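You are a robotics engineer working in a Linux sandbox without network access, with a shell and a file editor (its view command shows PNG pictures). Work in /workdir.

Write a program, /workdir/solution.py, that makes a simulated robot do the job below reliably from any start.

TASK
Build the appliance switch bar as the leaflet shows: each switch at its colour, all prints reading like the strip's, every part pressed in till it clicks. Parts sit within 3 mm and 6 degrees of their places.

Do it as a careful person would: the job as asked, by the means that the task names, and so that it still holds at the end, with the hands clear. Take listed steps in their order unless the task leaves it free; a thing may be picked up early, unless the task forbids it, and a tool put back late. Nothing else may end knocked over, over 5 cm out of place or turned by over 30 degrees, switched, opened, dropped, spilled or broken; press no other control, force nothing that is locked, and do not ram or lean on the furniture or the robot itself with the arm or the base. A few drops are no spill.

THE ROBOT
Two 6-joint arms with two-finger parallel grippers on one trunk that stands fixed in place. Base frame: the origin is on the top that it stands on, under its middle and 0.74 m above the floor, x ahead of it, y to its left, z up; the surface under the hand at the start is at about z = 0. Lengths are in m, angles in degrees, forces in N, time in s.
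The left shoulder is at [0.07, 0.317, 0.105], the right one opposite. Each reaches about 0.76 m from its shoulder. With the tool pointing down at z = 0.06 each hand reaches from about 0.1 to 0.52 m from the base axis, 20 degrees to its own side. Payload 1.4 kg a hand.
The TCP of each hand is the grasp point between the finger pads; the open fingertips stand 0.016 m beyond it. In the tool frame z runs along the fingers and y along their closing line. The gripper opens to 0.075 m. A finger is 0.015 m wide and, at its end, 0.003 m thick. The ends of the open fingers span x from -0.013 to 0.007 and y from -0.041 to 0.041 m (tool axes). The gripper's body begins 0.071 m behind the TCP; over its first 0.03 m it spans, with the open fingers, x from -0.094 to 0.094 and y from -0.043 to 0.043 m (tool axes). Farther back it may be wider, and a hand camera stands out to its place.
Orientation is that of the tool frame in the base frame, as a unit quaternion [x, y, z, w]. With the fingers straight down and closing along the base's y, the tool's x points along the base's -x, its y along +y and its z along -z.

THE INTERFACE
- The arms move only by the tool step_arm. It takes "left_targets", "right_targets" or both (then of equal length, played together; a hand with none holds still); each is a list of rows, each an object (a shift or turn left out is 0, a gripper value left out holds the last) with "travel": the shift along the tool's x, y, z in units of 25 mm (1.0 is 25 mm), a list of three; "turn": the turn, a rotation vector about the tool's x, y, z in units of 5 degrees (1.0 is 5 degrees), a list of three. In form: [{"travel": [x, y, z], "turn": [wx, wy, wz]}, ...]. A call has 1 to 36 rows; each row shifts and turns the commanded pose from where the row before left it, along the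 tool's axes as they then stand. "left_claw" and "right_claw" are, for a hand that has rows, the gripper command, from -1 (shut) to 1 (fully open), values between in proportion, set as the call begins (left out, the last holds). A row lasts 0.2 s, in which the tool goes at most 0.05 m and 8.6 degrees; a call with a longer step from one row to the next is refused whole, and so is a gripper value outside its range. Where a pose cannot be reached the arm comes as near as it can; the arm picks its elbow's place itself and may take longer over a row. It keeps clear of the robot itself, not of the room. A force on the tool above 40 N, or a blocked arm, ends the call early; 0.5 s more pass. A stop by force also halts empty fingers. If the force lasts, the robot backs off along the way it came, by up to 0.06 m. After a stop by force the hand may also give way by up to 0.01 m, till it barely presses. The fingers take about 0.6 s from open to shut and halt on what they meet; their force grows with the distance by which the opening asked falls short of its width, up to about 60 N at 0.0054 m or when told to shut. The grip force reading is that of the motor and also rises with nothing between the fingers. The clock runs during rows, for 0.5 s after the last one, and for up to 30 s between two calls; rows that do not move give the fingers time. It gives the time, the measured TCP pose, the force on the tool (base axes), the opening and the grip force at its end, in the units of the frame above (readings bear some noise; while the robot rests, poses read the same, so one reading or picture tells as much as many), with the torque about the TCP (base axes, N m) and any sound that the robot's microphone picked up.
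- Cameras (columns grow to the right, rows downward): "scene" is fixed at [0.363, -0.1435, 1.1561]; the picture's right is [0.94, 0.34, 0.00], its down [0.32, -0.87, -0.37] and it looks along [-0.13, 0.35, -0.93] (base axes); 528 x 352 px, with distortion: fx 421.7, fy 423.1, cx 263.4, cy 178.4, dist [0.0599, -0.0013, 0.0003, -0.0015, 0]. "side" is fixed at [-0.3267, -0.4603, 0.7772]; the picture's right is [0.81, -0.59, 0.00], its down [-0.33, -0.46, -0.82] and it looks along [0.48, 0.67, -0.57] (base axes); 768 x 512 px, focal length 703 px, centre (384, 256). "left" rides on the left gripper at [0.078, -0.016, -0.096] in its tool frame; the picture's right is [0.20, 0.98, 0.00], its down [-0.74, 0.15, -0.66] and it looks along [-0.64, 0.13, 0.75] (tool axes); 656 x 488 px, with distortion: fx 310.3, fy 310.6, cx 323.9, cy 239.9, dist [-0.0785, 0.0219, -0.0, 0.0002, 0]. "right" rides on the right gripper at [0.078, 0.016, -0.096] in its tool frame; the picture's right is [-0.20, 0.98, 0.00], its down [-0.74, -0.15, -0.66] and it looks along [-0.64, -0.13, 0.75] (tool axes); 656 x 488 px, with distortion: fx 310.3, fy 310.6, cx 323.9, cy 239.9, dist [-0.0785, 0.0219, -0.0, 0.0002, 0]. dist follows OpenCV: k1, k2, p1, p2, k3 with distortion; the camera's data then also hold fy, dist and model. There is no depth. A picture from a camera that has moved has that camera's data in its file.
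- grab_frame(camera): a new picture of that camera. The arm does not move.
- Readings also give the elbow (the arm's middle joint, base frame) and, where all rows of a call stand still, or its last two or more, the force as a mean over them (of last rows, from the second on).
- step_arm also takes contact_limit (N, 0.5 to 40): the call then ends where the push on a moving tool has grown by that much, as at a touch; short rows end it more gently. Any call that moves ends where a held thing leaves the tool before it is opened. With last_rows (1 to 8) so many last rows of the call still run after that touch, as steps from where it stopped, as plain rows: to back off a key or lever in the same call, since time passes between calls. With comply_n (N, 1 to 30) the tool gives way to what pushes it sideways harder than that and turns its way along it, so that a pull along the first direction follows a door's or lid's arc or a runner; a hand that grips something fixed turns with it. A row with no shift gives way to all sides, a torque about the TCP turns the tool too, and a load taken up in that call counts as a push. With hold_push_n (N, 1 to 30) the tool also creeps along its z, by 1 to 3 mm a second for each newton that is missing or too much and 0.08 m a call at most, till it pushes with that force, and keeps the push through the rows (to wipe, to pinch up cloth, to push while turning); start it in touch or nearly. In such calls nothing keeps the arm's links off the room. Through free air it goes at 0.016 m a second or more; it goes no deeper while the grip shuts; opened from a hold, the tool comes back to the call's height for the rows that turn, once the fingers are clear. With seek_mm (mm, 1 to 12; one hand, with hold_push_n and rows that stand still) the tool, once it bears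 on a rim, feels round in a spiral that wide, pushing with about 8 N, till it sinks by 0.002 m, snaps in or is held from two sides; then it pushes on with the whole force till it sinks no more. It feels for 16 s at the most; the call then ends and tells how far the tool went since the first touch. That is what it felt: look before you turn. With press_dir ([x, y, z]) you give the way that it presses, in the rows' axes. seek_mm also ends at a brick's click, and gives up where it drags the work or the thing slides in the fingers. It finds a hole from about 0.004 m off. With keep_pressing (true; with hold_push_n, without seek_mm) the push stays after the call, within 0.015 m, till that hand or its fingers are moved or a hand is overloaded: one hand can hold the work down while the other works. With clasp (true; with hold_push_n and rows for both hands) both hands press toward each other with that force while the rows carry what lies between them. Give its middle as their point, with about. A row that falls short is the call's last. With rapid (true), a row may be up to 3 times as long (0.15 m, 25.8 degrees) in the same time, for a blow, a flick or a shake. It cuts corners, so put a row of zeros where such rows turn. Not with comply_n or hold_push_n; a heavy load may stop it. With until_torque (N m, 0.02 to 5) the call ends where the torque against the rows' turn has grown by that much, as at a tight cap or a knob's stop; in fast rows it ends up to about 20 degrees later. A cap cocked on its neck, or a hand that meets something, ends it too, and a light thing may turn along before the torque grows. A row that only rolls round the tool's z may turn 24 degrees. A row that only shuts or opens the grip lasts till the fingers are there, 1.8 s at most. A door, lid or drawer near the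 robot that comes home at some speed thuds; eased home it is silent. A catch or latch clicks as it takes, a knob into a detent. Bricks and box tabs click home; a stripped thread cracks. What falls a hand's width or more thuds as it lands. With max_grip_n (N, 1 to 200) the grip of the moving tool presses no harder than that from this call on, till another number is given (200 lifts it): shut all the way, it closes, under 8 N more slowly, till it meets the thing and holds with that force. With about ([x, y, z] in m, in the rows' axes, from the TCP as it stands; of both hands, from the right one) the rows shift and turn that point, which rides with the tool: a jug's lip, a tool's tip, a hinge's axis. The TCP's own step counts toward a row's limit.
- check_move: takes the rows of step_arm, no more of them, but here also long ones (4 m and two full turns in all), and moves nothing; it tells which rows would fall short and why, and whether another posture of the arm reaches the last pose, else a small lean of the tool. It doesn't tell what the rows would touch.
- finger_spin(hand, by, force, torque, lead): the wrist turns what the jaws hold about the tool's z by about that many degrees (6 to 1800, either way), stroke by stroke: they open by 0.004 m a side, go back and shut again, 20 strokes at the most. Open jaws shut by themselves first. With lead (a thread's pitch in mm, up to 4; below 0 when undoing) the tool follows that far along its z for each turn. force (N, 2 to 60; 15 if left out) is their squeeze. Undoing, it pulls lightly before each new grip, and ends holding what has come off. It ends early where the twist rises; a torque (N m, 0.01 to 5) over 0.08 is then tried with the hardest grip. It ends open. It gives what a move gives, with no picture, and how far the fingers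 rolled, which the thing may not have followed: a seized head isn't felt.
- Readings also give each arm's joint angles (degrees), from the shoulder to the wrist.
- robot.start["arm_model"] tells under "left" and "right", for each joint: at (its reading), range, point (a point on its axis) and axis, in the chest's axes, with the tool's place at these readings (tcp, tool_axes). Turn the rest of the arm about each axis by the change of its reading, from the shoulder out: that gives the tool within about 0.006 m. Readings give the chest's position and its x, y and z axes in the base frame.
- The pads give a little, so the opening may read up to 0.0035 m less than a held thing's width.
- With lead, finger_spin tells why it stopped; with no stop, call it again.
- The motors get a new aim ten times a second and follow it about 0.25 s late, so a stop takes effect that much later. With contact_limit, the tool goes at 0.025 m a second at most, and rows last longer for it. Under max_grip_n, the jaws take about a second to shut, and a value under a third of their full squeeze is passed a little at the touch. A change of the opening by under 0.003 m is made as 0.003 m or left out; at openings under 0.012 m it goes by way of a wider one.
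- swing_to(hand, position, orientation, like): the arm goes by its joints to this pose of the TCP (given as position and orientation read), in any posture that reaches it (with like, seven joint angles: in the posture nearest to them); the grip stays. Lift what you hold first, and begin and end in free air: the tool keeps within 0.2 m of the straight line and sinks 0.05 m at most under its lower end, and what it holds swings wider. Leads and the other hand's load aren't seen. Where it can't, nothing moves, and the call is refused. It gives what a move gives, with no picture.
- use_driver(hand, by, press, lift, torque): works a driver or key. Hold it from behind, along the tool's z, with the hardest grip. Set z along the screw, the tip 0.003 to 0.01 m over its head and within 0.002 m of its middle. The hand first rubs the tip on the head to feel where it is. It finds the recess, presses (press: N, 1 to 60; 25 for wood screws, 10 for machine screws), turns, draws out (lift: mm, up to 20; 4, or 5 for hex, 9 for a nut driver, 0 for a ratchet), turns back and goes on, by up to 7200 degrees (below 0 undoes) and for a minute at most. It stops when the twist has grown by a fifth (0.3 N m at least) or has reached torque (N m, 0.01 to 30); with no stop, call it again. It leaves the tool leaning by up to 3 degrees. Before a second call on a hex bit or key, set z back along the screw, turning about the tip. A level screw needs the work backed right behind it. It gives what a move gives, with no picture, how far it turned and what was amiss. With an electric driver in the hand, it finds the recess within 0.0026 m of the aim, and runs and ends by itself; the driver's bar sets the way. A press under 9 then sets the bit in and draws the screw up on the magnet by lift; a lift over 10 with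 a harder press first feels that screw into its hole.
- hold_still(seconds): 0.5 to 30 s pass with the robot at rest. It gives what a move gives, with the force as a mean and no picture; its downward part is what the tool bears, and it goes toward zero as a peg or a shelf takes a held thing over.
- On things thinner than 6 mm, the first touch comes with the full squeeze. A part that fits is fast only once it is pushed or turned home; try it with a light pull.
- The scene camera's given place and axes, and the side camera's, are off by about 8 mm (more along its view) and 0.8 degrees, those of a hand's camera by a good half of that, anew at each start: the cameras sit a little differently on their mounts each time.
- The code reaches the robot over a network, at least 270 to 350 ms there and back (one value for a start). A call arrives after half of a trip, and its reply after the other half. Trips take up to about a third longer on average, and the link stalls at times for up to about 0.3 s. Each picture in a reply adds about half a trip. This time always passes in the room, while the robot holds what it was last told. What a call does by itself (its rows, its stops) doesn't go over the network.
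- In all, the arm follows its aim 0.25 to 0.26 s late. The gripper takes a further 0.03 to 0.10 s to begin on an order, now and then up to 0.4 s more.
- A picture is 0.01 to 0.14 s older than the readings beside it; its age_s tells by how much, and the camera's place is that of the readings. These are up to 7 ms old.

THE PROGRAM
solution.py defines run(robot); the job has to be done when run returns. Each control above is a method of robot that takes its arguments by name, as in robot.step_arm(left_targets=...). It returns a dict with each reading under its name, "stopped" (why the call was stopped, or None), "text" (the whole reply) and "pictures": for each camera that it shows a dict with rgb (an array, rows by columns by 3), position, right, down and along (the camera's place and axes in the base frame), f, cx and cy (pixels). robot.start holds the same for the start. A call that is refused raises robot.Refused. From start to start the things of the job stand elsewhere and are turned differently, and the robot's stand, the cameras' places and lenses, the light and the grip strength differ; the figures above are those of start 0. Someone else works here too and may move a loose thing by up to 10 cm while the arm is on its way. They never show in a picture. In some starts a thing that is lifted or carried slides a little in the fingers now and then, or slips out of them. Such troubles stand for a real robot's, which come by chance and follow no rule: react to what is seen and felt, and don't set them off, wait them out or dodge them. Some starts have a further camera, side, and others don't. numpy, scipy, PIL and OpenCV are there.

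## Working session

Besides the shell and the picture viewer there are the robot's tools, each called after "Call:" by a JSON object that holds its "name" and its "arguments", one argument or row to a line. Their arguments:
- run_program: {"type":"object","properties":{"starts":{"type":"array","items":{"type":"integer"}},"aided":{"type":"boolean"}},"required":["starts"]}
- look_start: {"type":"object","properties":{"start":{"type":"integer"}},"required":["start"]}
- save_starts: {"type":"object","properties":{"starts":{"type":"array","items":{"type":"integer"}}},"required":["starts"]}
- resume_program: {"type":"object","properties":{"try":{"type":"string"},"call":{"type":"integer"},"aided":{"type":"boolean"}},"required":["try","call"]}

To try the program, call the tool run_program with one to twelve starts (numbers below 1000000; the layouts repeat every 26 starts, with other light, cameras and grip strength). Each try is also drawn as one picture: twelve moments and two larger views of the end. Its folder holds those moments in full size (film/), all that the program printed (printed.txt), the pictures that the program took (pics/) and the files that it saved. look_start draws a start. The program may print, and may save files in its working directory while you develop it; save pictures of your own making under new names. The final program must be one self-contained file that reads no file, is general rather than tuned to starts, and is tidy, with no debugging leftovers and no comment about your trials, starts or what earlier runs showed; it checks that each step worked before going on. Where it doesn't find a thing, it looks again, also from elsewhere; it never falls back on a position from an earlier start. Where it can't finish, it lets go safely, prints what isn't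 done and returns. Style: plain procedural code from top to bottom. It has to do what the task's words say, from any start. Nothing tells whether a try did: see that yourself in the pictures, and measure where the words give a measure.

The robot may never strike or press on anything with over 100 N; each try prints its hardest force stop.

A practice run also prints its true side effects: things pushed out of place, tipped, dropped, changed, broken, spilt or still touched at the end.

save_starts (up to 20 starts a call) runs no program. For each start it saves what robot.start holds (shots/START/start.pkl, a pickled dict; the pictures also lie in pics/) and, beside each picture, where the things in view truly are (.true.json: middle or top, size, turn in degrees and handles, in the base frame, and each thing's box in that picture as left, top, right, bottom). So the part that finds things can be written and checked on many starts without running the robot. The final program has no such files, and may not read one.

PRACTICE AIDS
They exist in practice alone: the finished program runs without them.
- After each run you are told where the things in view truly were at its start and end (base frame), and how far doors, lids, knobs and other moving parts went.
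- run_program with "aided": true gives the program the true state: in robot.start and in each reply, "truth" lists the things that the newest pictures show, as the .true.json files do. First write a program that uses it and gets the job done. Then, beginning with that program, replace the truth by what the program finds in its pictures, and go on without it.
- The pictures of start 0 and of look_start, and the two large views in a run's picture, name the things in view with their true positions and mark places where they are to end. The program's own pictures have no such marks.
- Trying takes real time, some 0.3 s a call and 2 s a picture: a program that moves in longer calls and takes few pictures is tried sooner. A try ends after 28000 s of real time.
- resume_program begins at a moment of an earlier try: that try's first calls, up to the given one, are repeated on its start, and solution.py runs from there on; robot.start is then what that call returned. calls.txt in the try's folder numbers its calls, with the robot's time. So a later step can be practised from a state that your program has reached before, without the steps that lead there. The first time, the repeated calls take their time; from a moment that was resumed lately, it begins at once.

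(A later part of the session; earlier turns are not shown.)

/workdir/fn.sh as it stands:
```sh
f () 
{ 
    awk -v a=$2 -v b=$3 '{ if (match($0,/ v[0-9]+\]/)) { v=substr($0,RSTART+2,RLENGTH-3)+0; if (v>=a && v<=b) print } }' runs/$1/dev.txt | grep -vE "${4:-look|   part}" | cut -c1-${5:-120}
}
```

View /workdir/v/a.png

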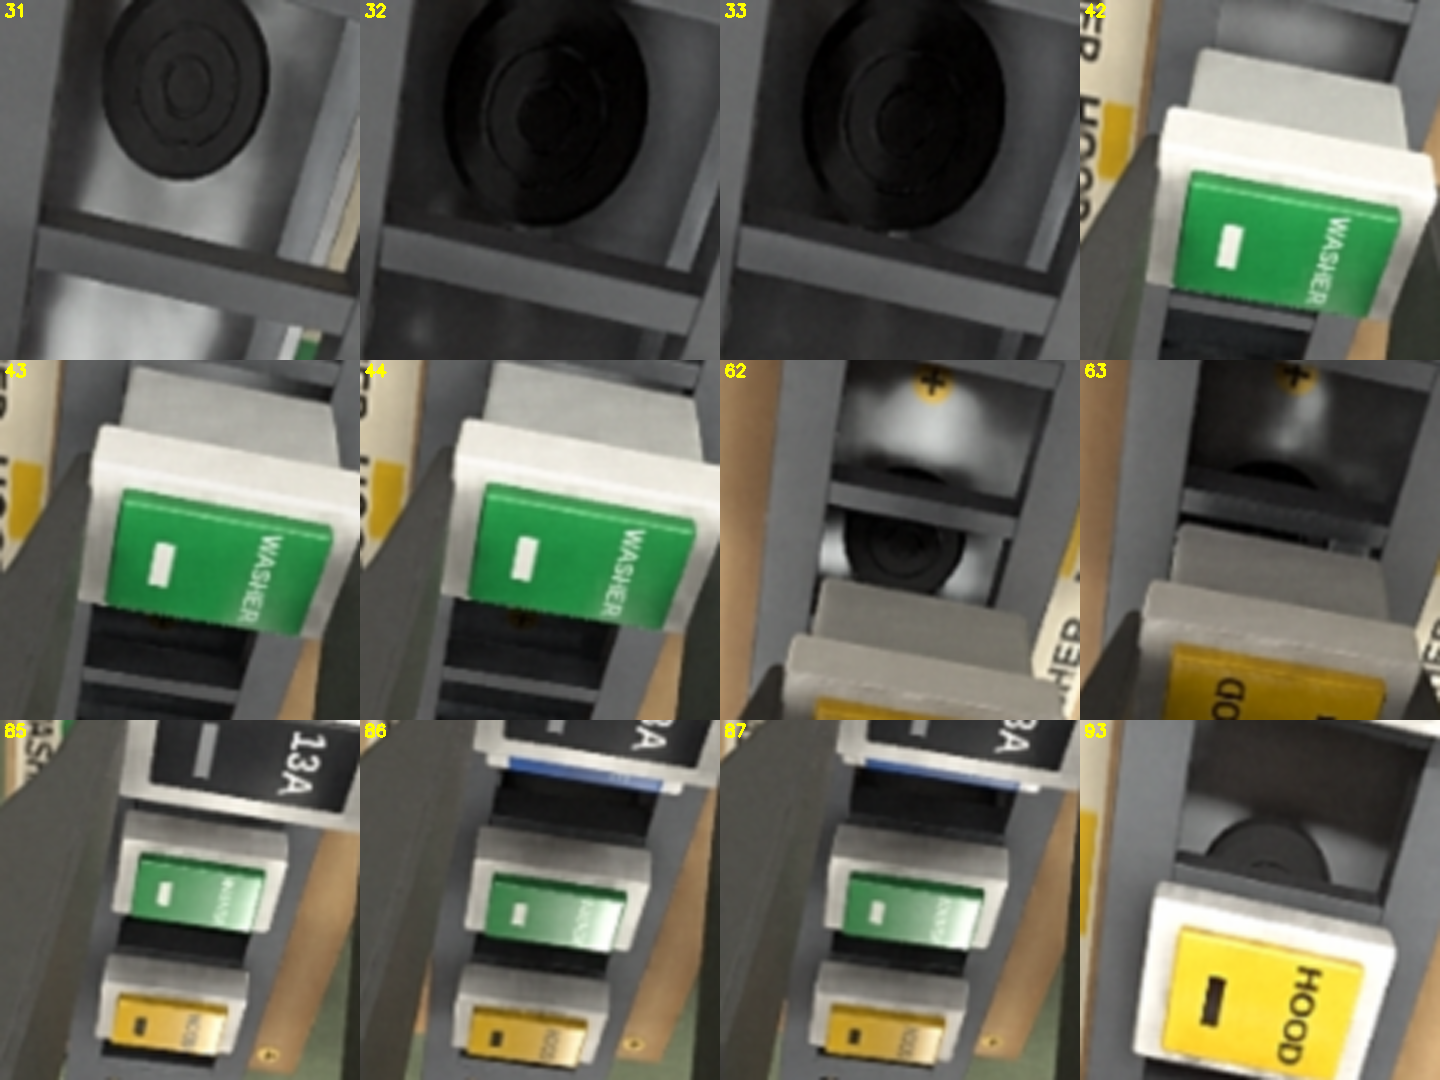

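```bash
cd /workdir; . ./fn.sh; f 048_start125 60 82 "   part|push" 170 | sed 's/bias.*//' | cut -c1-150; echo; f 048_start124 74 84 "   part|push" 170 | sed 's/bias.*//'| cut -c1-150
```

```text
[275 551s v60] look left at [ 14.2   0.4 119.7] q [ 10. -10. 115.  75.  -0. -80.] placed 
[275 551s v60]   hold 0.58 0.66 n 163 w 36.9 [-0.   0.  -0.2 -0.1  0.2  0. ]
[275 551s v60]   line [-0.3, 0.4, 19.1, -0.4, 0.2, 0.3] True
[277 554s v61] look left at [ 15.1  -1.1 100.4] q [ 10. -10. 119.  70.   0. -79.] placed 
[277 554s v61]   hold 0.56 0.66 n 163 w 36.9 [-0.1  0.  -0.1 -0.   0.2  0. ]
[277 554s v61]   line [0.6, -1.0, -0.3, -0.3, 0.0, -0.1] True
[279 556s v62] look left at [13.5  0.6 99.9] q [ 10. -10. 119.  70.  -0. -79.] placed 
[279 556s v62]   hold 0.59 0.70 n 148 w 36.9 [ 0.9 -0.1  0.4 -0.4 -9.4  0.3]
[279 556s v62]   line [3.2, 0.6, -0.1, -0.5, -8.8, 0.4] True
[283 562s v63] look left at [ 17.3  -0.3 100. ] q [  3. -11. 120.  70.  -9. -86.] placed 
[283 562s v63]   hold 0.45 0.72 n 149 w 36.9 [ 0.9 -0.1 -0.1 -0.2 -5.3  0.4]
[283 562s v63]   line [3.7, -0.1, 0.0, -0.2, -5.3, 0.2] True
[286 567s v64] look left at [16.9 -0.3 99.2] q [ -1. -12. 120.  70. -14. -90.] placed 
[286 567s v64]   hold 0.58 0.66 n 151 w 36.9 [ 0.1  0.1 -0.   0.  -0.2  0. ]
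[286 567s v64]   line [-0.2, 0.3, -0.6, 0.3, -0.4, 0.1] True
[287 570s v64]    enter 12.2 reached 19.8 [0.4 0.2] [-0.2, 0.8, 6.0]
[287 570s v64]    BLOCKED
[289 572s v65] look left at [17.   0.6 99.5] q [ -1. -12. 120.  70. -14. -90.] placed 
[289 572s v65]   hold 0.50 0.60 n 153 w 36.9 [ 0.   0.1  0.  -0.  -0.2  0. ]
[289 572s v65]   line [0.2, 1.8, -0.2, 0.4, -0.7, 0.0] True
[291 574s v66] look left at [17.  -1.5 99.5] q [ -1. -12. 120.  71. -14. -90.] placed 
[291 574s v66]   hold 0.57 0.63 n 152 w 36.9 [ 0.1 -0.1  0.  -0.1 -0.2 -0. ]
[291 574s v66]   line [0.2, -0.6, -0.2, -0.1, -0.8, 0.0] True
[292 578s v66]    enter 12.2 reached 20.0 [0.4 1.1] [0.9, 0.4, 7.6]
[292 578s v66]    BLOCKED
[294 580s v67] look left at [ 17.1  -0.5 100.3] q [ -1. -12. 120.  70. -14. -90.] placed 
[294 580s v67]   hold 0.52 0.59 n 153 w 36.9 [-0.   0.1 -0.   0.  -0.1  0. ]
[294 580s v67]   line [-0.0, -0.1, 0.6, 0.3, -0.9, 0.1] True
[295 583s v67]    enter 12.2 reached 20.1 [1.  0.2] [0.3, 0.0, 7.2]
[296 583s v67]   REPLY step_arm None | ['the left tool went since the first touch: [0.0003, 0.0008, 0.0003]'] ['the left tool went since the first tou
[296 600s v67]    SEEK reached 20.1 [-1.1  1. ] [-1.4, -1.2, 8.0]
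[296 600s v67]    BLOCKED
[298 603s v67] TROUBLE the part did not go in
[299 604s v67] PLACE green [-220.    40.    22.2] [0. 0. 1.] False 1000
[302 609s v68] look left at [-208.3   41.5   82.8] q [ 40.  14.  97.  62. -14. -68.] placed 
[302 609s v68]   hold 0.43 0.71 n 163 w 36.9 [-4.1 -0.3 -1.2 -0.4 13.5  0.1]
[303 614s v68]   down [ 1.4 -2.5 20.8] [-2.8, -0.6, 10.5]
[303 614s v68] TROUBLE the part did not get to its place
[305 619s v68] PLACE green [-240.  -100.    22.2] [0. 0. 1.] False 1000
[308 622s v69] look left at [-236.9  -98.8   86.8] q [ 71.   5. 108.  65.  -1. -58.] doubt [0.9 0.9 0.9 0.3 0.4 0.3] 
[308 622s v69]   hold 0.58 0.77 n 150 w 36.9 [ 1.3  0.2  1.2  1.4 -3.1 -0.6]
[309 627s v69]   down [ 1.3 -0.3 -0.8] [0.1, 0.0, 1.5]
[311 632s v69] PICK green at [-238.6 -100.3   22.3] left cost 0 from [-0. -0.  1.] x [1. 0. 0.]
[314 636s v70] look left at [-238.2  -99.6   84.7] q [ 71.   7. 106.  66.  -1. -58.] doubt [0.9 0.9 0.9 0.3 0.4 0.3] 
[314 636s v70]   refit True 0.73 green [-1.2 -0.6 -0.5  0.5  0.9  0.6]
[315 640s v70]   arrive [0.3 0.4 0.6] dq [-0.   0.1 -0.2  0.3  0.1 -0.1] q [ 71.   8. 115.  55.  -1. -59.] gap [24.3] [-0.4, 0.9, -0.4]
[316 642s v70]   grip [0.1 0.1 0.6] w 37.1 of 38 50.0
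[318 644s v71] look left at [-237.8 -101.    57.1] q [ 71.   7. 113.  59.  -1. -59.] doubt [0.9 0.9 0.9 0.3 0.4 0.3] 
[318 644s v71]   hold 0.73 0.72 n 164 w 37.1 [ 0.   0.1 -0.3 -0.3  0.4 -0.1]
[318 644s v71] PLACE green [13.   0.  56.7] [0. 0. 1.] True 1000
[321 650s v72] look left at [ 13.1   0.1 121. ] q [ 10. -10. 115.  74.   0. -79.] placed 
[321 650s v72]   hold 0.54 0.63 n 164 w 36.9 [ 0.   0.1 -0.1  0.1  0.  -0. ]
[321 650s v72]   line [-1.0, 0.6, 20.0, 0.4, 0.2, 0.0] True
[324 655s v73] look left at [ 13.8  -0.1 101.7] q [ 10. -10. 119.  70.   0. -79.] placed 
[324 655s v73]   hold 0.58 0.70 n 151 w 36.9 [ 0.8 -0.1  0.5 -0.1 -8.3  0.1]
[324 655s v73]   line [3.8, 0.2, 1.4, 0.1, -8.3, -0.1] True
[327 660s v74] look left at [ 15.5  -0.5 100.2] q [  4. -11. 119.  70.  -8. -86.] placed 
[327 660s v74]   hold 0.45 0.60 n 151 w 36.9 [ 1.6 -0.1  0.2 -0.4 -7.5  0.1]
[327 660s v74]   line [4.1, -0.6, 0.3, -0.5, -7.4, 0.1] True
[332 667s v75] look left at [16.4 -0.5 99.1] q [ -2. -11. 119.  71. -16. -92.] placed 
[332 667s v75]   hold 0.40 0.57 n 162 w 36.9 [ 0.8  0.4  1.3  1.1  2.3 -0.1]
[332 667s v75]   line [-0.5, 0.5, 0.7, 0.7, 2.5, -0.1] True
[333 670s v75]    enter 12.2 reached 21.4 [0.4 0.3] [1.7, -1.3, 8.1]
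[333 670s v75]    BLOCKED
[335 672s v76] look left at [16.6 -0.5 98.7] q [ -2. -11. 119.  71. -16. -92.] placed 
[335 672s v76]   hold 0.59 0.61 n 162 w 36.9 [0. 0. 0. 0. 0. 0.]
[335 672s v76]   line [-0.3, 0.5, 0.3, 0.9, 2.6, -0.2] True
[336 675s v76]    enter 12.2 reached 21.2 [0.8 0. ] [0.6, -0.8, 6.6]
[336 675s v76]    BLOCKED
[338 678s v77] look left at [16.9 -1.3 98.4] q [ -2. -11. 119.  71. -16. -92.] placed 
[338 678s v77]   hold 0.52 0.58 n 162 w 36.9 [ 0.  -0.   0.  -0.1 -0.  -0.1]
[338 678s v77]   line [0.2, -0.4, -0.0, 0.8, 2.5, -0.3] True
[339 681s v77]    enter 12.2 reached 21.3 [0.4 1.3] [0.5, -0.5, 6.7]
[340 681s v77]   REPLY step_arm None | ['the left tool went since the first touch: [0.0003, 0.0008, 0.0006]'] ['the left tool went since the first tou
[340 698s v77]    SEEK reached 21.6 [-1.5  1.7] [-1.9, -0.4, 8.1]
[340 698s v77]    BLOCKED
[342 701s v77] TROUBLE the part did not go in
[343 702s v77] PLACE green [200.    0.   22.2] [0. 0. 1.] False 1000
[346 708s v78] look left at [205.9  -3.7  82.5] q [-41.   6. 107.  67. -13. -91.] placed 
[346 708s v78]   hold 0.45 0.82 n 164 w 36.9 [-4.  -0.7 -1.9 -0.8 11.8 -0.3]
[347 712s v78]   down [-0.8  0.4 -0.5] [0.4, -0.9, 0.5]
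[349 717s v78] PICK green at [199.    0.   22.3] left cost 0 from [-0. -0.  1.] x [-1.  0. -0.]
[352 725s v79] look left at [198.6   0.9  85. ] q [-49.   6. 107.  66.  -1.  82.] placed 
[352 725s v79]   refit True 0.75 green [ 0.8 -1.6 -0.6 -0.3 -1.4 -0.4]
[353 729s v79]   arrive [-0.3 -0.1  0.8] dq [ 0.1  0.  -0.2  0.4  0.1  0.1] q [-48.   8. 115.  56.   1.  83.] gap [11.8] [0.1, 0.5, 0.5]
[354 731s v79]   grip [-0.5 -0.1  0.8] w 37.1 of 38 49.6
[356 733s v80] look left at [196.2  -1.4  56.2] q [-48.   6. 113.  60.   1.  83.] placed 
[356 733s v80]   hold 0.77 0.78 n 163 w 37.1 [ 0.1 -0.1 -0.6  0.6 -0.1  0. ]
[356 733s v80] PLACE green [13.   0.  56.7] [0. 0. 1.] True 1000
[359 739s v81] look left at [ 12.2   1.4 121.1] q [-11.  -9. 114.  75.  -1.  79.] placed 
[359 739s v81]   hold 0.75 0.76 n 162 w 37.1 [-0.1  0.   0.   0.2  0.1  0. ]
[359 739s v81]   line [0.3, 1.0, 19.7, -0.0, 0.2, -0.1] True
[361 742s v82] look left at [ 11.8   0.4 101.5] q [-11.  -9. 118.  71.  -1.  79.] placed 
[361 742s v82]   hold 0.77 0.77 n 162 w 37.1 [-0.   0.   0.1  0.   0.1  0.1]
[361 742s v82]   line [-0.1, -0.1, 0.2, -0.2, 0.1, 0.1] True
[362 745s v82]    enter 12.2 reached 12.5 [0.6 0.2] [0.1, -0.3, 0.1]
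[363 747s v82]    enter -1 reached 1.1 [ 0.1 -0. ] [0.5, 0.0, 1.0]
[366 751s v82]   REPLY step_arm None | ['heard: snap'] ['heard']
[367 756s v82]   FITTED green 6 of 6
[369 761s v82] PICK red at [434.8  89.6  13.6] left cost 12 from [ 0.8  0.6 -0. ] x [-0.6  0.8  0. ]

[327 661s v74] look left at [-294.7 -157.9   55.8] q [ 86.  12. 106.  58.  -1. -70.] doubt [0.9 0.9 0.9 0.3 0.4 0.3] 
[327 661s v74]   hold 0.79 0.80 n 169 w 37.0 [ 0.9 -0.  -0.7  0.  -0.   0.1]
[327 661s v74] PLACE blue [-39.    0.   56.7] [0. 0. 1.] True 1000
[330 666s v75] look left at [-40.8  -0.7 120. ] q [ 23.  -8. 113.  73.  -1. -68.] placed 
[330 666s v75]   hold 0.70 0.73 n 169 w 37.0 [ 0.   0.   0.  -0.  -0.1  0. ]
[330 666s v75]   line [-1.5, -1.0, 18.8, -0.4, 0.1, 0.3] True
[335 674s v76] look left at [-38.8   1.2 100.9] q [ 23.  -8. 117.  68.  -0. -68.] placed 
[335 674s v76]   hold 0.62 0.74 n 160 w 37.0 [  2.3   0.    1.5  -0.2 -14.5  -0. ]
[335 674s v76]   line [8.4, 1.3, 1.8, 0.1, -14.7, -0.2] True
[338 678s v77] look left at [-37.3  -0.5  99.5] q [ 13. -12. 120.  66. -14. -78.] placed 
[338 678s v77]   hold 0.59 0.64 n 160 w 37.0 [ 0.1  0.   0.1 -0.1  0.   0.1]
[338 678s v77]   line [-0.1, -0.3, -0.2, 0.1, -0.2, 0.1] True
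[339 681s v77]    enter 12.2 reached 21.2 [0.4 0.1] [1.1, -0.5, 6.1]
[339 681s v77]    BLOCKED
[341 684s v78] look left at [-37.1  -0.1 100.6] q [ 12. -12. 120.  67. -14. -79.] placed 
[341 684s v78]   hold 0.61 0.66 n 160 w 37.0 [ 0.1 -0.   0.1 -0.1  0.1  0.1]
[341 684s v78]   line [-0.2, -0.3, 1.0, 0.2, -0.1, 0.1] True
[342 687s v78]    enter 12.2 reached 20.8 [-0.1 -0.3] [-0.5, 0.7, 8.0]
[342 687s v78]    BLOCKED
[344 689s v79] look left at [-36.8  -0.7 100.7] q [ 12. -12. 120.  67. -14. -79.] placed 
[344 689s v79]   hold 0.60 0.64 n 159 w 37.0 [ 0.1  0.   0.1 -0.   0.1  0. ]
[344 689s v79]   line [0.5, -0.0, 1.2, 0.3, -0.0, 0.2] True
[345 692s v79]    enter 12.2 reached 21.1 [ 0.  -0.6] [1.1, -0.8, 7.8]
[346 692s v79]   REPLY step_arm None | ['the left tool went since the first touch: [0.0001, 0.0007, 0.0006]'] ['the left tool went since the first tou
[346 710s v79]    SEEK reached 21.3 [-0.7 -0.3] [-0.2, -1.8, 8.3]
[346 710s v79]    BLOCKED
[348 713s v79] TROUBLE the part did not go in
[349 714s v79] PLACE blue [-220.    20.    22.2] [0. 0. 1.] False 1000
[352 718s v80] look left at [-211.5   22.5   83.1] q [ 43.  11. 101.  60. -14. -67.] doubt [0.9 0.9 0.9 0.3 0.3 0.3] 
[352 718s v80]   hold 0.53 0.68 n 173 w 37.0 [-2.9 -0.4 -1.4 -0.3  9.7  0.2]
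[353 723s v80]   down [ 0.2  0.1 -0.2] [0.8, 0.3, 0.6]
[355 728s v80] PICK blue at [-219.8   20.1   22.3] left cost 0 from [-0. -0.  1.] x [1. 0. 0.]
[358 731s v81] look left at [-217.6   20.6   84.4] q [ 50.  18.  93.  67.  -1. -62.] placed 
[358 731s v81]   refit True 0.77 blue [-1.5  0.1 -1.5  0.3 -0.3 -0.6]
[359 736s v81]   arrive [ 0.7  0.4 -0.3] dq [-0.2 -0.1  0.2 -0.1 -0.1 -0.2] q [ 51.  19. 101.  57.  -0. -61.] gap [23.3] [-0.2, -0.7, -0.4]
[360 738s v81]   grip [ 0.8  0.3 -0.2] w 37.0 of 38 53.8
[362 740s v82] look left at [-220.    19.6   54.7] q [ 51.  19.  98.  61.  -0. -61.] placed 
[362 740s v82]   hold 0.68 0.72 n 164 w 37.0 [ 0.1  0.1  0.4  0.3 -0.2  0. ]
[362 740s v82] PLACE blue [-39.    0.   56.7] [0. 0. 1.] True 1000
[365 744s v83] look left at [-38.   -0.8 119.3] q [ 23.  -8. 113.  73.  -1. -69.] placed 
[365 744s v83]   hold 0.64 0.74 n 166 w 37.0 [ 0.1  0.   0.  -0.  -0.1 -0. ]
[365 744s v83]   line [-1.0, -0.7, 19.9, 0.1, 0.2, 0.1] True
[368 749s v84] look left at [-37.4   0.1  99. ] q [ 22.  -8. 118.  68.  -1. -69.] placed 
[368 749s v84]   hold 0.66 0.71 n 166 w 37.0 [-0.  -0.1  0.  -0.1  0.  -0. ]
[368 749s v84]   line [-0.1, 0.1, -0.5, 0.1, -0.1, -0.1] True
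[369 752s v84]    enter 12.2 reached 12.6 [-0.2  0. ] [0.3, 1.1, 0.4]
[370 754s v84]    enter -1 reached 1.2 [-0.  -0.1] [0.6, -0.2, 1.0]
[374 761s v84]   REPLY step_arm None | ['heard: snap'] ['heard']
[375 765s v84]   FITTED blue 7 of 7
[377 770s v84] PICK fuse at [286.3   0.9  12.5] left cost 0 from [ 0.7 -0.   0.7] x [-0.7  0.   0.7]
```

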